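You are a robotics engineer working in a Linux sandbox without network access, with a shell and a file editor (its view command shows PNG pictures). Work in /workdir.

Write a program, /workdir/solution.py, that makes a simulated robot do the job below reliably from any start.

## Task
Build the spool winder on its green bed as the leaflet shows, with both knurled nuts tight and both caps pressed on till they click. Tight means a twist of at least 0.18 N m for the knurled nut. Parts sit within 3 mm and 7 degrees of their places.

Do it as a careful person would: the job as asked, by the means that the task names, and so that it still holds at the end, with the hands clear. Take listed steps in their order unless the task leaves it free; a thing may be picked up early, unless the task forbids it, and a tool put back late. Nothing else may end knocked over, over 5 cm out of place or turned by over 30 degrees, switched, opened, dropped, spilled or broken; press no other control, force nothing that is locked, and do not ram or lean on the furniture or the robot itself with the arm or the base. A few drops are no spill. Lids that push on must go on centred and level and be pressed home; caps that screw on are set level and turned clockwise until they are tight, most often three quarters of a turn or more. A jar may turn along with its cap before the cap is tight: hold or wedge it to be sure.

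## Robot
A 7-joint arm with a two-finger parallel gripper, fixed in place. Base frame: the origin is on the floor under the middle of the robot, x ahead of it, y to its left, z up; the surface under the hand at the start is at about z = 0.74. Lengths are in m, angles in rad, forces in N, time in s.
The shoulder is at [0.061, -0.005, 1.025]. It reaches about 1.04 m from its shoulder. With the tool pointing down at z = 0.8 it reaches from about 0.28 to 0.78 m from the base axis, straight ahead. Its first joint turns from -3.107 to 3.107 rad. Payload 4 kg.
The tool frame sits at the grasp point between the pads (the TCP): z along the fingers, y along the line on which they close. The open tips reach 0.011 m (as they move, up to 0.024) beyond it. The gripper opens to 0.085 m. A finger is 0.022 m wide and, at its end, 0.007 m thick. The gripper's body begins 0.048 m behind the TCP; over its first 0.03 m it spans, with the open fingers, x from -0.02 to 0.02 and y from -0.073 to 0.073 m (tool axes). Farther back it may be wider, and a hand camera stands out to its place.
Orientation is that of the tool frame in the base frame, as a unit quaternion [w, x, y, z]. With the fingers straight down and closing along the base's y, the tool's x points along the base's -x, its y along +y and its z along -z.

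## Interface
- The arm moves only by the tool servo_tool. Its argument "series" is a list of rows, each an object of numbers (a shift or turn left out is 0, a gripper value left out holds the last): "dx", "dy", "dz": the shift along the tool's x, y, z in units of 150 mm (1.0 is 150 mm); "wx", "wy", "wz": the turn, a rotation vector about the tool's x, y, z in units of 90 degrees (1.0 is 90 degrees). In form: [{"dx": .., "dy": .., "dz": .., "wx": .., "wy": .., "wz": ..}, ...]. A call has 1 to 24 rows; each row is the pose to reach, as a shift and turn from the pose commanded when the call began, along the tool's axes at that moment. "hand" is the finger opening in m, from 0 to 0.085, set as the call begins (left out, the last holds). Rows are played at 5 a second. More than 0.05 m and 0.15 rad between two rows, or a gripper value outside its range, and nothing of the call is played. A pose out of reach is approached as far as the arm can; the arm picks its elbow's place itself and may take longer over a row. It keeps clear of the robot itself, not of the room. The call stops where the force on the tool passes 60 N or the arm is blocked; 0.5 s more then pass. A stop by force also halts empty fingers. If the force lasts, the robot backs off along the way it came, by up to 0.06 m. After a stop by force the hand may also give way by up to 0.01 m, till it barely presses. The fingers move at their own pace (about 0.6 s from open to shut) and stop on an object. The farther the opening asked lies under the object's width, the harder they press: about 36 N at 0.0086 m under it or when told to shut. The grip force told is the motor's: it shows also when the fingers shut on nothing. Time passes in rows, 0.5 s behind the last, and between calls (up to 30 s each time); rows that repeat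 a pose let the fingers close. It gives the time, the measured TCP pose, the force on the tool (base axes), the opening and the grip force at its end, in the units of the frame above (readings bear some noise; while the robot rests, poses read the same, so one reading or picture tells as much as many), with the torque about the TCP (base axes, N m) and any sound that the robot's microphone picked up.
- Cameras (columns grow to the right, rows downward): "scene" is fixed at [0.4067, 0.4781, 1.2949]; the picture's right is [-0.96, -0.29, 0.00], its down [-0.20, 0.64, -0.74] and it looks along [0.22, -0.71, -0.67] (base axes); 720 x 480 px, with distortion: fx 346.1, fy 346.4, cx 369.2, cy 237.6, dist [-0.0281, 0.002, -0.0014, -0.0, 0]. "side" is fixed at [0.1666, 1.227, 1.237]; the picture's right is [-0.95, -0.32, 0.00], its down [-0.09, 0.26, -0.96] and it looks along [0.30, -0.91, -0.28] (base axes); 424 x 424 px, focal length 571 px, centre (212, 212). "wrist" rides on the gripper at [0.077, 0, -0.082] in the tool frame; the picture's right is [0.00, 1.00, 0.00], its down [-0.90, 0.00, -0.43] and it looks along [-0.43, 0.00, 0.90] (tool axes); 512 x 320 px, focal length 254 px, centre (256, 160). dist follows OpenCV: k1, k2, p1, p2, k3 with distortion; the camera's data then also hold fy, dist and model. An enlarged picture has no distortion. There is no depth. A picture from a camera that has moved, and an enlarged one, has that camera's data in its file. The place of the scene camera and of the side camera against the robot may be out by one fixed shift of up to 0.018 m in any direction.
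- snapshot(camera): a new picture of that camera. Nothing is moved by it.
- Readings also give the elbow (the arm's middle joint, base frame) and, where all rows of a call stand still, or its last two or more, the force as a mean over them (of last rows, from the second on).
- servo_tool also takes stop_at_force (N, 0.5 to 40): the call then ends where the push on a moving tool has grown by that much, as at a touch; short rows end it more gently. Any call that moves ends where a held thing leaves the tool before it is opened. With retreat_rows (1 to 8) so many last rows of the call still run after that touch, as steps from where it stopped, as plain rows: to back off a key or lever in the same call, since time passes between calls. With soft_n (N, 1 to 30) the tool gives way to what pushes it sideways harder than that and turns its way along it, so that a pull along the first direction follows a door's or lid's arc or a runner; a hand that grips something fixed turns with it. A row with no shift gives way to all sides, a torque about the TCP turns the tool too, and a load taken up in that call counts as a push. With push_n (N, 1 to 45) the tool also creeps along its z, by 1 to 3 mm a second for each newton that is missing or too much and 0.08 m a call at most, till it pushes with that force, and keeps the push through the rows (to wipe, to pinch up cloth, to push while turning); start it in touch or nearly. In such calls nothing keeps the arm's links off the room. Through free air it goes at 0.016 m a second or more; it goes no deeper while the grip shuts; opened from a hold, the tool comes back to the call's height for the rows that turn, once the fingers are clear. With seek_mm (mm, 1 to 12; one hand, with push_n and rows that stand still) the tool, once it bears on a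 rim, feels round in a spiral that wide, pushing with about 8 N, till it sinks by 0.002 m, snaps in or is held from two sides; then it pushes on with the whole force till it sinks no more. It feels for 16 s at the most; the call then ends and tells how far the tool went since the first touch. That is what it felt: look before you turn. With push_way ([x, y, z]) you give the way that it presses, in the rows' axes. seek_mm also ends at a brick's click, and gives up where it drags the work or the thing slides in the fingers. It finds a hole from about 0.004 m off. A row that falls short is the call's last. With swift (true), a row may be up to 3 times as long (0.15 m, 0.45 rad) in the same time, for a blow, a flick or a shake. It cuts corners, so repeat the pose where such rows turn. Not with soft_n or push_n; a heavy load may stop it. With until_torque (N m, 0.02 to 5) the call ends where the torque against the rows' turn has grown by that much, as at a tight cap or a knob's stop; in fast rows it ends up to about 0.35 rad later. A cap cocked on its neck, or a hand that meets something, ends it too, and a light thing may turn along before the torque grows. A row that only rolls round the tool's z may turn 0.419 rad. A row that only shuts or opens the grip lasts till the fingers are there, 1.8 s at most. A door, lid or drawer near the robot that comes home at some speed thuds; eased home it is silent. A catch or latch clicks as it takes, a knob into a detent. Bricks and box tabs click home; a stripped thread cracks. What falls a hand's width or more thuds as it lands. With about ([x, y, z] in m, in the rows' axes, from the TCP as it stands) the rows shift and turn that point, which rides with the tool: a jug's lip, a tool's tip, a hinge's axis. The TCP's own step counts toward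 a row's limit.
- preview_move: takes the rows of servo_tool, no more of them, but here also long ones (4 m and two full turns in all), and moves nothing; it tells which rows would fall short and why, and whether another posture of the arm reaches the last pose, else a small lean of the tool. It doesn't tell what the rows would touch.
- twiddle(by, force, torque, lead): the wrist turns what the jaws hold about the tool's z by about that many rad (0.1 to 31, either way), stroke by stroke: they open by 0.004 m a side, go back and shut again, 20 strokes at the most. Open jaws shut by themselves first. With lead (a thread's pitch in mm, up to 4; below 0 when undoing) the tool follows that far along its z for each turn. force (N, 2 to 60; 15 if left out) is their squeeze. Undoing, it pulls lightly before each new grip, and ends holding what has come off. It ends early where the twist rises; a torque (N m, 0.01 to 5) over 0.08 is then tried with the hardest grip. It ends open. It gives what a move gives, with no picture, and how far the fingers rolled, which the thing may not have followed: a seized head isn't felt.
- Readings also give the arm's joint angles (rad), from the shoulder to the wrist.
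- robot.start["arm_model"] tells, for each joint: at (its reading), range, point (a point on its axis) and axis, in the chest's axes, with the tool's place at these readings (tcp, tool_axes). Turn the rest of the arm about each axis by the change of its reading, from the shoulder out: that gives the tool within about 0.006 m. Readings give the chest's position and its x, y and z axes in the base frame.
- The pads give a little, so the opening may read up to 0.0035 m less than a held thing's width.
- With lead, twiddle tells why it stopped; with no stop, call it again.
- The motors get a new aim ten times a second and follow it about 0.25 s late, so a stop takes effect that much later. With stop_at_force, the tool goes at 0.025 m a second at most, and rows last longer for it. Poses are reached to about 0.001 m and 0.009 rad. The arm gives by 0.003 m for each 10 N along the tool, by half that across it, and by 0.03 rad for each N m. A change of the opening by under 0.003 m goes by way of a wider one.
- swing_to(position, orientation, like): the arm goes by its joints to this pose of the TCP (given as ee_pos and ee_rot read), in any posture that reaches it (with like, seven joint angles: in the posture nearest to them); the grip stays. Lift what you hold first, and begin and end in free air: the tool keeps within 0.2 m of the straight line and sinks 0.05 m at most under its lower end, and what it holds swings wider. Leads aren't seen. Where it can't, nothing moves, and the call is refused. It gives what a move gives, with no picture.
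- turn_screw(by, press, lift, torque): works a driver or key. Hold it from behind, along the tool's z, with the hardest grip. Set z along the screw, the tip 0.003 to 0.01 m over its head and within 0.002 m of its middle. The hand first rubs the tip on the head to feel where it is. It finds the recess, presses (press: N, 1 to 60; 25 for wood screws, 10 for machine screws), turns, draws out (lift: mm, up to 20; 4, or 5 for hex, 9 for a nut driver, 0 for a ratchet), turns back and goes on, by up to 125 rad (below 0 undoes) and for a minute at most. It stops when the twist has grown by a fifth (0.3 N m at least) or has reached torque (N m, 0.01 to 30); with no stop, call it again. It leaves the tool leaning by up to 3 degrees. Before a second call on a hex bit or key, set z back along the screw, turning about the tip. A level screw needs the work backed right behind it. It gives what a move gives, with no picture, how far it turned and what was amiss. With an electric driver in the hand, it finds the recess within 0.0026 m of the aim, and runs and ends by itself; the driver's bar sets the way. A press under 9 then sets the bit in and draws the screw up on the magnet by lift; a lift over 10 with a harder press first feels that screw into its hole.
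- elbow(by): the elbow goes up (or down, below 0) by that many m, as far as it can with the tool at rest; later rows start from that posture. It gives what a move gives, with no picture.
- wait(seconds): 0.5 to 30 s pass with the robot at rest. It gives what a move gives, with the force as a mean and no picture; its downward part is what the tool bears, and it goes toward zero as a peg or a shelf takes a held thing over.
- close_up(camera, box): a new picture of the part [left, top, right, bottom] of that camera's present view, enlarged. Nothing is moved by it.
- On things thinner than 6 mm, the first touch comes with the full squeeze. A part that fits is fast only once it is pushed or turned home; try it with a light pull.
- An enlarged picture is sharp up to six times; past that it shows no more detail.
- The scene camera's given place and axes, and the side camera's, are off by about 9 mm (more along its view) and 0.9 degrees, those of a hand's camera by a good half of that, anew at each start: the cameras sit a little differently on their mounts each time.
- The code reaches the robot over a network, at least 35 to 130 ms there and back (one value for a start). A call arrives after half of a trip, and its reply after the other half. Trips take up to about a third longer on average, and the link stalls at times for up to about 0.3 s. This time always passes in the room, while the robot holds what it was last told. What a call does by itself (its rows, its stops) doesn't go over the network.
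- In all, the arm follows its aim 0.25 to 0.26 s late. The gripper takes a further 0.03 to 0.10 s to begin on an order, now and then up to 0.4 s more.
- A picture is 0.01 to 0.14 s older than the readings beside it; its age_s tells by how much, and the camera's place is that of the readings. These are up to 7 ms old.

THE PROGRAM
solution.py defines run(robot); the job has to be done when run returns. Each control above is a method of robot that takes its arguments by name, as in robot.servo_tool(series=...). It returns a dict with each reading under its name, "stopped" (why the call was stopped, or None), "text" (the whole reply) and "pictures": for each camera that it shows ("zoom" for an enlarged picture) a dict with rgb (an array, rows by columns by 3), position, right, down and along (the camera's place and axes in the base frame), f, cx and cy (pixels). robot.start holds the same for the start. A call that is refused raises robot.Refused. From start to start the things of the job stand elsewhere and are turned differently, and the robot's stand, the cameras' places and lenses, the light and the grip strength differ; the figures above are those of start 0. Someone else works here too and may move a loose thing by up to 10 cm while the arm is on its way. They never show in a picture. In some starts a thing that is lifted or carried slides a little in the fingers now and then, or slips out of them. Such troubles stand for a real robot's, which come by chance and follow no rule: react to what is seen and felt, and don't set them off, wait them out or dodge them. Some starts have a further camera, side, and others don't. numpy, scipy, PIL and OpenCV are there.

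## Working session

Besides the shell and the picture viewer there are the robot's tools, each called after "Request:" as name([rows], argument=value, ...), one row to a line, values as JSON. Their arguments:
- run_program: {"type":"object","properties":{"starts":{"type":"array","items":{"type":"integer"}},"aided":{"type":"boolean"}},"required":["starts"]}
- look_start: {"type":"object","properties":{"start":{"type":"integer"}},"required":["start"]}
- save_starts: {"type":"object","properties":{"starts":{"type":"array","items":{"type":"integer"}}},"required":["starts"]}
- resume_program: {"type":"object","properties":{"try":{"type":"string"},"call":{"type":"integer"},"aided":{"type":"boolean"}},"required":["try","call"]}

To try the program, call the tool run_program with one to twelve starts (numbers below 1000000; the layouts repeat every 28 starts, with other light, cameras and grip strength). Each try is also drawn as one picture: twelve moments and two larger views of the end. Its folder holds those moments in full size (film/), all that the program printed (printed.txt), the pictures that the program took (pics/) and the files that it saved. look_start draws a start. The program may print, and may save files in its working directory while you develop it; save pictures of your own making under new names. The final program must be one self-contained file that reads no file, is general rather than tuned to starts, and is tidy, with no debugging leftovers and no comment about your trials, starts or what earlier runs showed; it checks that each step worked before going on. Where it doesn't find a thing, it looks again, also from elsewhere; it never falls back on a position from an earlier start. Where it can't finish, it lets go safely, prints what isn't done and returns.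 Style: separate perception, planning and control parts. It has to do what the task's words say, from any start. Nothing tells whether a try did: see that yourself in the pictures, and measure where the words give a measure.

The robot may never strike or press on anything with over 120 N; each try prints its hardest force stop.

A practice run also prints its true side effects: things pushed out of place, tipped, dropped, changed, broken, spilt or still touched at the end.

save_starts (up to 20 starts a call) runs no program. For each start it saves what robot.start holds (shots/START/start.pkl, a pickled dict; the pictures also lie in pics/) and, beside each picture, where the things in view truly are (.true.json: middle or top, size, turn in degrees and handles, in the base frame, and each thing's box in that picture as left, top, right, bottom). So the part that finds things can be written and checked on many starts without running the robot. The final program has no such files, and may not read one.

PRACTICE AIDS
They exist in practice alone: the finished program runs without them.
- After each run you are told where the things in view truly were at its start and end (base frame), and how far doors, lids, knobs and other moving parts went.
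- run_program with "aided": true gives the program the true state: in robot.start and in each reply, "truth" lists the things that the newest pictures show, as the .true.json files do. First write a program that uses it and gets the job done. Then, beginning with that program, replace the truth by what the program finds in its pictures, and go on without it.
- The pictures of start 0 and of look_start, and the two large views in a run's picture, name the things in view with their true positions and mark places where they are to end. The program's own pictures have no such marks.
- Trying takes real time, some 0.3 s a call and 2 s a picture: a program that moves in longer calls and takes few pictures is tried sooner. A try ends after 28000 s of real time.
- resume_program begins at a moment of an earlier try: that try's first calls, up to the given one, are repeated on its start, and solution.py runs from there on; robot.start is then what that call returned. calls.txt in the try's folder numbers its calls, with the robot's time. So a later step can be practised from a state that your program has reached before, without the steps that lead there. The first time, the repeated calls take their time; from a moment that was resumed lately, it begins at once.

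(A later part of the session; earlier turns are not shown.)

```bash
cd /workdir; cat src/40*.py src/50*.py; cat dev/devtools.py dev/data.py dev/build.sh
```

```text
# ---------------------------------------------------------------------------
# Planning: reach, clearance, routes and grasps
# ---------------------------------------------------------------------------

TOOL_DOWN = np.diag([-1.0, 1.0, -1.0])


def tool_axes(heading, tilt=0.0):
    """Fingers down, turned about the vertical, then tilted about their closing line toward the camera."""
    return about_z(heading) @ TOOL_DOWN @ turn([0, tilt, 0])


def heading_of(pose):
    return float(np.arctan2(-pose.R[0, 1], pose.R[1, 1]))


@lru_cache(maxsize=None)
def hand_balls(opening_mm):
    """Balls (x, y, z, radius in the tool's frame) that cover the hand and wrist."""
    opening = opening_mm * MM
    span = 0.061 + 0.12 * opening
    fingers = finger_boxes(opening)
    groups = [(box_surface(*box, 0.0056), 0.0) for box in fingers[:4]]
    groups += [(box_surface(*box, 0.011), 0.002) for box in fingers[4:]]
    groups += [(box_surface(*box, 0.015), 0.006) for box in (
        ((-0.016, -span, -0.095), (0.016, span, -0.054)), ((-0.058, -0.015, -0.116), (-0.038, 0.015, -0.080)),
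        ((0.066, -0.018, -0.113), (0.100, 0.018, -0.082)), ((0.060, -0.043, -0.158), (0.085, 0.043, -0.137)))]
    groups += [(np.outer(np.linspace(0.125, 0.27, 7), -UP), 0.046), (np.outer([0.31], -UP), 0.062)]
    return np.concatenate([np.c_[points, np.full(len(points), radius)] for points, radius in groups])


class Reach:
    """Which tool poses the arm takes with its elbow up and its wrist clear of the stops."""

    ROLL_LIMIT = 2.8

    def __init__(self, start):
        model = start["arm_model"]
        chest = Pose(start["chest position"], np.array(start["chest axes"]).T)
        points = chest(model["point"])
        self.shoulder, elbow, wrist = points[1], points[3], points[5]
        self.upper, self.fore = np.linalg.norm(elbow - self.shoulder), np.linalg.norm(wrist - elbow)
        self.hand = np.linalg.norm(chest(model["tcp"]) - wrist)
        self.fold_limit, self.bend_limit = model["range"][3][1], model["range"][5][1]

    def wrist(self, pose):
        return pose.p - self.hand * pose.R[:, 2]

    def bearing(self, point):
        return float(np.arctan2(*(point - self.shoulder)[1::-1]))

    def roll(self, pose):
        """About the last joint's angle; it is 0 with the camera on the far side."""
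        return wrap(heading_of(pose) - self.bearing(self.wrist(pose)) - np.pi)

    def posture(self, pose):
        """About the joint angles that reach a pose with the elbow up."""
        line = self.wrist(pose) - self.shoulder
        fold = np.arccos(np.clip((line @ line - self.upper ** 2 - self.fore ** 2) / (2 * self.upper * self.fore), -1, 1))
        rise = np.arctan2(self.fore * np.sin(fold), self.upper + self.fore * np.cos(fold))
        forearm = turn(unit(np.cross(line, UP)) * (rise - fold)) @ unit(line)
        return [self.bearing(self.wrist(pose)), angle_between(line, UP) - rise, 0.0, fold, 0.0,
                angle_between(forearm, pose.R[:, 2]), self.roll(pose)]

    def allows(self, pose, spare=0.008):
        if np.linalg.norm(self.wrist(pose) - self.shoulder) > self.upper + self.fore - spare:
            return False
        _, _, _, fold, _, bend, roll = self.posture(pose)
        return (fold < self.fold_limit - 10 * spare and bend < self.bend_limit - 10 * spare
                and abs(roll) < self.ROLL_LIMIT - 25 * spare)

    def between(self, a, b, shares):
        """Poses from a to b; the tool turns the way that keeps the last joint off its stops."""
        first, last = heading_of(a), heading_of(b)
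        sweep = (self.roll(b) - self.roll(a) + self.bearing(self.wrist(b)) - self.bearing(self.wrist(a)))
        sweep = last - first + 2 * np.pi * np.round((sweep - last + first) / (2 * np.pi))
        lean_a, lean_b = about_z(-first) @ a.R, about_z(-last) @ b.R
        change = rotvec(lean_b @ lean_a.T)
        return [Pose(a.p + s * (b.p - a.p), about_z(first + s * sweep) @ turn(s * change) @ lean_a) for s in shares]

    def steps(self, a, b, stride, twist):
        """The number of steps from a to b, of at most that stride and twist."""
        poses = self.between(a, b, np.linspace(0, 1, 5))
        angle = sum(np.linalg.norm(rotvec(q.R @ p.R.T)) for p, q in zip(poses, poses[1:]))
        return max(1, int(np.ceil(max(np.linalg.norm(b.p - a.p) / stride, angle / twist))))


def blocks_of(shape, pose):
    """Upright rounded boxes (x, y, yaw, half length, half width, rounding, top) that cover a shape."""
    if pose.lean > 0.2:
        hull = pose(shape.hull)
        (x, y), (length, width), degrees = cv2.minAreaRect(hull[:, :2].astype(np.float32))
        return [(x, y, np.radians(degrees), length / 2, width / 2, 0, hull[:, 2].max())]
    blocks = []
    for solid in shape.solids:
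        if not solid.hole:
            x, y, top = pose([*solid.at, solid.top])
            half = np.abs(solid.rim).max(0)
            if solid.round or len(solid.rim) > 30 and abs(half[0] - half[1]) < 2 * MM:
                waist = solid.radius * (1 + solid.taper) / 2
                blocks.append((x, y, 0, 0, 0, max(waist, solid.radius * solid.taper), top))
                if solid.taper < 1:
                    blocks.append((x, y, 0, 0, 0, solid.radius, top - (solid.top - solid.foot) / 2))
            else:
                blocks.append((x, y, pose.yaw, *half, 0, top))
    return blocks


class Space:
    """The room as the planner knows it: blocks for the kit, a distance field for the rest."""

    def __init__(self, reach, table, blocks=(), surroundings=None):
        self.reach, self.table, self.surroundings = reach, table, surroundings
        self.blocks = np.array(blocks, float).reshape(-1, 7)

    def clearance(self, balls, pose):
        """The least gap between those balls, carried by the tool, and anything but the table."""
        points, radii = pose(balls[:, :3]), balls[:, 3]
        gap = 0.05
        if self.surroundings is not None:
            gap = min(gap, (self.surroundings.distance(points) - radii).min())
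        reachable = np.linalg.norm(self.blocks[:, :2] - pose.p[:2], axis=1) - self.blocks[:, 3:6].sum(1) < 0.18
        blocks = self.blocks[reachable & (self.blocks[:, 6] > (points[:, 2] - radii).min() - gap)]
        if len(blocks):
            low = points[:, 2] - radii < blocks[:, 6].max() + gap
            points, radii = points[low], radii[low]
            x, y, yaw, length, width, rounding, top = blocks.T[:, :, None]
            dx, dy, above = points[:, 0] - x, points[:, 1] - y, points[:, 2] - top
            along = np.abs(dx * np.cos(yaw) + dy * np.sin(yaw)) - length
            across = np.abs(dy * np.cos(yaw) - dx * np.sin(yaw)) - width
            aside = np.hypot(np.maximum(along, 0), np.maximum(across, 0)) - rounding
            aside = aside + np.minimum(np.maximum(along, across), 0)
            apart = np.where((aside > 0) & (above > 0), np.hypot(aside, above), np.maximum(aside, above))
            gap = min(gap, (apart - radii).min())
        if (points[:, 2] - radii).min(initial=np.inf) < self.table:
            gap = min(gap, 0.0)
        return float(gap)

    def line_clearance(self, balls, a, b, stride=0.012):
        count = self.reach.steps(a, b, stride, 0.15)
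        poses = self.reach.between(a, b, np.linspace(0, 1, count + 1))
        if not all(self.reach.allows(pose, 0.002) for pose in poses[1:]):
            return -1.0
        return min(self.clearance(balls, pose) for pose in poses)

    def route(self, balls, start, goal, hub):
        """Waypoints from start to goal: straight if that is clear, else higher up or by way of the hub."""
        wanted = min(0.015, self.clearance(balls, start) - 0.002, self.clearance(balls, goal) - 0.002)

        def raised(pose, height):
            for share in (0, 0.3, 0.6, 1):
                way = unit(UP - share * pose.R[:, 2] * 3)
                lifted = pose.shifted(way * max(0, height - pose.p[2]) / way[2])
                if self.reach.allows(lifted):
                    return lifted
            return pose

        def at_hub(pose, height):
            roll = np.clip(self.reach.roll(pose), -2.4, 2.4)
            return Pose([*hub[:2], height], tool_axes(self.reach.bearing(hub) + np.pi + roll))

        heights = self.table + np.array([0.12, 0.15, 0.19, 0.24])
        options = [[]] + [[raised(start, z), raised(goal, z)] for z in heights]
        options += [[raised(start, z), at_hub(start, z), at_hub(goal, z), raised(goal, z)] for z in heights[1:]]
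        best, best_gap = None, -np.inf
        for via in options:
            gap, path = np.inf, [start, *via, goal]
            for a, b in zip(path, path[1:]):
                gap = min(gap, self.line_clearance(balls, a, b, 0.02))
                if gap <= best_gap:
                    break
            if gap > best_gap:
                best, best_gap = path[1:], gap
            if gap >= wanted:
                break
        return best if best_gap > min(0.0, wanted) else None


def pad_spot(opening, tilt):
    """The point of the tool that is level with the lowest finger corner, under the middle of the grip."""
    lean, half, height = abs(tilt), 0.011, 0.007
    along_tip = min(height / max(np.tan(lean), 1e-9), 2 * half / np.cos(lean) - height * np.tan(lean))
    inward = (along_tip - height * np.tan(lean)) / 2
    corner = np.array([-half, 0, tip_reach(opening)])
    return (corner + inward * np.array([np.cos(lean), 0, np.sin(lean)])) * [1 if tilt >= 0 else -1, 1, 1]


def grasp_pose(kind, pose, heading, tilt):
    axes = tool_axes(heading, tilt)
    return Pose(pose([0, 0, kind.floor * MM]) - axes @ pad_spot(kind.width * MM, tilt), axes)


def approach_opening(kind):
    return min(kind.width + 12, 85) * MM


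def plan_grasp(space, kind, pose):
    """The tool's pose for taking an upright part and the hovering pose before it, or None."""
    if kind.closing:
        headings = [pose.yaw + np.radians(angle + side) for angle in kind.closing for side in (90, 270)]
    else:
        headings = np.radians(np.arange(0, 360, 15))
    balls = hand_balls(round(approach_opening(kind) / MM))
    options = []
    for heading in headings:
        for degrees in (0, 8, -8, 16, -16, 24, -24, 32, 40, 48):
            grasp = grasp_pose(kind, pose, heading, np.radians(degrees))
            cost = abs(degrees) + 15 * (abs(degrees) > kind.most_tilt) + 3 * abs(space.reach.roll(grasp))
            options.append((cost, grasp))
    best = (np.inf, None)
    for cost, grasp in sorted(options, key=lambda option: option[0]):
        if cost >= best[0]:
            break
        if not space.reach.allows(grasp):
            continue
        rise = (kind.shape.height - kind.floor * MM + 0.03) * unit(UP - grasp.R[:, 2])
        hover = grasp.shifted(rise * max(1, 0.07 / rise[2]))
        gap = space.clearance(balls, grasp)
        if gap > 0.002 and space.reach.allows(hover) and space.reach.allows(grasp.shifted(0.03 * UP)):
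            gap = min(gap, space.line_clearance(balls, hover, grasp))
            cost += 60 * max(0, 1 - gap / 0.01) ** 2
            if gap > 0.002 and cost < best[0]:
                best = (cost, (grasp, hover))
    return best[1]


def plan_release(space, kind, held, spot, yaws, rise):
    """The best pose for a held part, standing at `spot` with one of those yaws, or None."""
    balls = hand_balls(round(kind.width + 9))
    best = (np.inf, None)
    for yaw in yaws:
        goal = Pose(spot, about_z(yaw))
        tool = goal @ held.inverse()
        cost = 3 * abs(space.reach.roll(tool))
        if cost < best[0] and space.reach.allows(tool) and space.reach.allows(tool.shifted(rise * UP)):
            gap = space.line_clearance(balls, tool.shifted(rise * UP), tool, 0.02)
            cost += 60 * max(0, 1 - gap / 0.008) ** 2
            if gap > 0.0005 and cost < best[0]:
                best = (cost, goal)
    return best[1]


def meshing_yaw(gear, spot, neighbour, neighbour_pose):
    """A yaw at which a gear at `spot` has its teeth in its neighbour's gaps."""
    line = np.arctan2(*(spot - neighbour_pose.p)[1::-1])
    return line + np.pi + (np.pi - neighbour.teeth * (neighbour_pose.yaw - line)) / gear.teeth


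# ---------------------------------------------------------------------------
# Control: the arm, the hand and its camera
# ---------------------------------------------------------------------------

class Trouble(Exception):
    """A step did not work out."""


class Arm:
    """Moves the tool to poses in the base frame and keeps the newest readings."""

    def __init__(self, robot):
        self.robot = robot
        self.reach = Reach(robot.start)
        self.heard = ""
        self.note(robot.start)
        self.aim = self.tool
        self.mount = Pose()
        self.camera_on_tool = self.tool.inverse() @ View(robot.start["pictures"]["wrist"], Pose()).given
        self.lens = robot.start["pictures"]["wrist"]

    def note(self, reply):
        w, x, y, z = reply["ee_rot"]
        self.reply = reply
        self.tool = Pose(reply["ee_pos"], Rotation.from_quat([x, y, z, w]).as_matrix())
        self.opening = float(np.clip(reply["grip_width"], 0, 0.085))
        self.force = np.array(reply["ft_force"])
        dev_reply(reply)  # DEV

    def said(self, words):
        return words in self.reply["text"]

    def run(self, control, **arguments):
        """Call a control that moves the tool by itself."""
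        self.note(getattr(self.robot, control)(**arguments))
        self.aim = self.tool
        return self.reply

    def play(self, poses, **options):
        """Pass through those poses; False if the robot stopped on the way."""
        for first in range(0, len(poses), 24):
            chunk, back = poses[first:first + 24], self.aim.inverse()
            steps = [back @ pose for pose in chunk]
            series = [dict(zip(("dx", "dy", "dz", "wx", "wy", "wz"),
                               np.r_[step.p / 0.15, rotvec(step.R) / (np.pi / 2)].tolist())) for step in steps]
            self.note(self.robot.servo_tool(series=series, **options))
            self.aim = chunk[-1]
            if self.reply["stopped"] and "row's line" in self.reply["stopped"]:
                line = unit(chunk[-1].p - back.inverse().p)
                nearest = min(chunk, key=lambda pose: np.linalg.norm(pose.p - self.tool.p))
                self.aim = nearest.shifted(line * np.dot(self.tool.p - nearest.p, line))
            elif (self.reply["stopped"] or "push_n" in options or "soft_n" in options
                  or self.said("now the measured") or self.said("out of reach")):
                self.aim = self.tool
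            if self.reply["stopped"] or self.said("out of reach"):
                return False
        return True

    def move(self, *waypoints, stride=0.03, **options):
        """Go through the waypoints in straight lines, easing into and out of each."""
        poses, last = [], self.aim
        for goal in waypoints:
            count = self.reach.steps(last, goal, stride / 1.5, 0.09)
            shares = np.arange(1, count + 1) / count
            if np.linalg.norm(goal.p - last.p) + np.linalg.norm(goal.R - last.R) > 1e-6 or len(waypoints) == 1:
                poses += self.reach.between(last, goal, shares ** 2 * (3 - 2 * shares))
            last = goal
        return self.play(poses + [last], **options)

    def feel(self, shift, force, stride=0.004, **options):
        """Shift the tool slowly; False if it met that force on the way."""
        count = max(1, int(np.ceil(np.linalg.norm(shift) / stride)))
        return self.play([self.aim.shifted(shift * k / count) for k in range(1, count + 1)],
                         stop_at_force=force, **options)

    def settle(self, goal, point=(0, 0, 0)):
        """Take out what the arm's tracking leaves between a point of the tool and its goal."""
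        for _ in range(3):
            miss = goal(point) - self.tool(point)
            if np.linalg.norm(miss[:2]) < 0.6 * MM and abs(miss[2]) < 1.5 * MM:
                break
            corrected = self.aim.shifted(miss)
            self.play([corrected.shifted(2 * MM * UP), corrected])

    def grip(self, opening):
        self.play([self.aim] * 4, hand=float(np.clip(opening, 0, 0.085)))

    def swing(self, goal):
        """Go to a pose by the joints, into the posture with the elbow up."""
        x, y, z, w = Rotation.from_matrix(goal.R).as_quat().tolist()
        self.run("swing_to", position=goal.p.tolist(), orientation=[w, x, y, z],
                 like=[float(angle) for angle in self.reach.posture(goal)])

    def looking_pose(self, point, axes, distance):
        """The tool's pose with those axes that has the point in the clear part of the picture."""
        camera = self.camera_on_tool
        return Pose(point - axes @ camera(distance * unit(np.array([0, -0.15, 1]))), axes)

    def look(self, points=None, margin=0.0):
        """A picture from the hand, enlarged to show those points and a margin round them."""
        size = np.array(self.lens["rgb"].shape[1::-1])
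        centre, half = size / 2, size / 2
        if points is not None:
            local = (self.tool @ self.camera_on_tool @ self.mount).inverse()(points)
            depth = np.maximum(local[:, 2:], 0.02)
            pixels = local[:, :2] / depth * self.lens["f"] + [self.lens["cx"], self.lens["cy"]]
            low, high = np.clip(pixels.min(0), 0, size), np.clip(pixels.max(0), 0, size)
            needed = (high - low) / 2 + margin * self.lens["f"] / depth.mean()
            half = np.array([8, 5]) * np.clip(np.ceil((needed / [8, 5]).max()), 6, size[1] // 10)
            centre = np.clip((low + high) / 2, half, size - half)
        box = np.r_[np.round(centre) - half, np.round(centre) + half].astype(int).tolist()
        picture = self.robot.close_up(camera="wrist", box=box)["pictures"]["zoom"]
        view = View(picture, self.mount, opening=self.opening)
        self.tool = view.tool = view.given @ self.camera_on_tool.inverse()
        return view


import pickle, time
LOG=[]; VERBOSE=[False]; CLOCK=[0.0]; NCALL=[0]; TRUTH={}
np.set_printoptions(precision=2,suppress=True,linewidth=200)
def dev(*a): print('[%6.1f #%d]'%(CLOCK[0],NCALL[0]),*a)
def dev_reply(r):
    CLOCK[0]=r['clock']
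    known=('clock','ee_pos','ee_rot','ft_force','moment','grip_width','grip_force','joint angles','elbow:','joints allow','chest ','hardest press','stops so far')
    if not VERBOSE[0] and 'went since' not in r['text']: known+=('mean force',)
    extra=[l for l in r['text'].split('\n') if not l.startswith(known)]
    if extra: dev('   >>',' | '.join(extra).replace('the force on the tool changed by as much as was asked; the commanded pose now lies on the row\'s line, as far along as the tool got','touch'),r['ft_force'],r['grip_width'])
def dev_view(tag,view,shape=None,pose=None,**kw):
    im=np.ascontiguousarray(view.rgb[...,::-1]).copy()
    if shape is not None:
        for p in view.outline(shape,view.camera.inverse()@pose)[1]: cv2.circle(im,(int(p[0]*16),int(p[1]*16)),10,(0,255,0),-1,cv2.LINE_AA,4)
    cv2.putText(im,'#%d %s'%(NCALL[0],tag),(4,16),0,0.55,(0,0,255),1,cv2.LINE_AA)
    cv2.imwrite('v%04d.jpg'%NCALL[0],im,[cv2.IMWRITE_JPEG_QUALITY,85])
    pickle.dump(dict(tag=tag,n=NCALL[0],cam=(view.camera.p,view.camera.R),given=(view.given.p,view.given.R),tool=(view.tool.p,view.tool.R),opening=view.opening,pose=None if pose is None else (pose.p,pose.R),**kw),open('v%04d.pkl'%NCALL[0],'wb'))
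def dev_pose(p): return '%s rot %s'%(p.p*1e3,np.degrees(rotvec(p.R)))
class Counting:
    def __init__(s,r): s.r=r; s.start=r.start
    def __getattr__(s,n):
        f=getattr(s.r,n)
        def call(**k):
            out=f(**k); NCALL[0]+=1
            for t in out.get('truth',[]) or []: TRUTH.setdefault(t['name'],[]).append(t)
            return out
        return call
def _names(): 
    g=globals(); out={}
    for k,v in g.items():
        if k[0].isupper() and (isinstance(v,type) and v.__module__==g['__name__'] or isinstance(v,(Kind,Shape))): out[id(v)]=k
    for i,s in enumerate(LEAFLET): out[id(s)]='LEAFLET[%d]'%i
    return out
def dev_save(job):
    names=_names()
    class P(pickle.Pickler):
        def persistent_id(s,o):
            if isinstance(o,Counting): return 'ROBOT'
            if type(o).__name__=='S': return 'None'
            return names.get(id(o))
    with open('ck_%04d.pkl'%NCALL[0],'wb') as f: P(f).dump((job,NCALL[0]))
def dev_unpickle(path,robot=None):
    class U(pickle.Unpickler):
        def persistent_load(s,k): return robot if k=='ROBOT' else eval(k,globals())
    return U(open(path,'rb')).load()
def dev_load(robot):
    if robot.start['clock']<1: return None
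    job,NCALL[0]=dev_unpickle('/workdir/dev/resume.pkl',Counting(robot))
    job.arm.note(robot.start)
    return job
import sys,runpy,pickle,json,glob,os,time
import numpy as np, cv2
S=runpy.run_path('/workdir/solution.py'); globals().update({k:v for k,v in S.items() if not k.startswith('__')})
BYNAME={k.name:k for k in KINDS}
def true_parts(T,table=0.74):
    out=[]
    for t in T:
        k=BYNAME.get(t['name'])
        if k:
            p=Pose([*t['centre'][:2],table+k.rest*MM],about_z(np.radians(t['yaw'])))
            if k is CRANK: p=p@Pose([-0.0222,0,0])
            out.append((k,p))
    return out
def qpose(r):
    w,x,y,z=r['ee_rot']; return Pose(r['ee_pos'],Rotation.from_quat([x,y,z,w]).as_matrix())
def start_views():
    for n in range(28):
        s=pickle.load(open(f'/workdir/shots/{n}/start.pkl','rb'))
        T=json.load(open(f'/workdir/shots/{n}/pics/000_scene.true.json'))
        if isinstance(T,dict): T=T.get('things',T)
        yield 's%d'%n,View(s['pictures']['wrist'],Pose(),qpose(s),0.085),true_parts(T)
def survey_views():
    for f in sorted(glob.glob('/workdir/runs/*/survey.pkl')):
        d=pickle.load(open(f,'rb')); P=true_parts(d['start']['truth'])
        for i,v in enumerate(d['views']):
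            yield f.split('/')[-2][4:]+'_%d'%i,View(v['pic'],Pose(),Pose(*v['tool']),0.085),P
def load_view(run,n):
    """a view saved by dev_view, with its raw picture"""
    d=pickle.load(open(f'{run}/v{n:04d}.pkl','rb'))
    for j in glob.glob(f'{run}/pics/*.json'):
        if j.endswith('true.json'): continue
        c=json.load(open(j))
        if 'position' in c and np.abs(np.array(c['position'])-d['given'][0]).max()<2e-5 and abs(c['f']-d.get('f',c['f']))<0.1:
            c['rgb']=cv2.imread(j[:-4]+'png')[...,::-1].copy()
            v=View(c,Pose(*d['given']).inverse()@Pose(*d['cam']),Pose(*d['tool']),d['opening'])
            return v,(None if d['pose'] is None else Pose(*d['pose']))
def draw(v,shape,pose,im=None,col=(0,255,0)):
    im=np.ascontiguousarray(v.rgb[...,::-1]).copy() if im is None else im
    for p in v.outline(shape,v.camera.inverse()@pose)[1]: cv2.circle(im,(int(p[0]*16),int(p[1]*16)),8,col,-1,cv2.LINE_AA,4)
    return im
#!/bin/bash
cd /workdir
if [ "$1" = final ]; then cat src/*.py | grep -v '# DEV$' > solution.py
else cat src/*.py > solution.py; echo >> solution.py; cat dev/devtools.py >> solution.py; fi
python3 -c "import runpy; runpy.run_path('solution.py')"
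```

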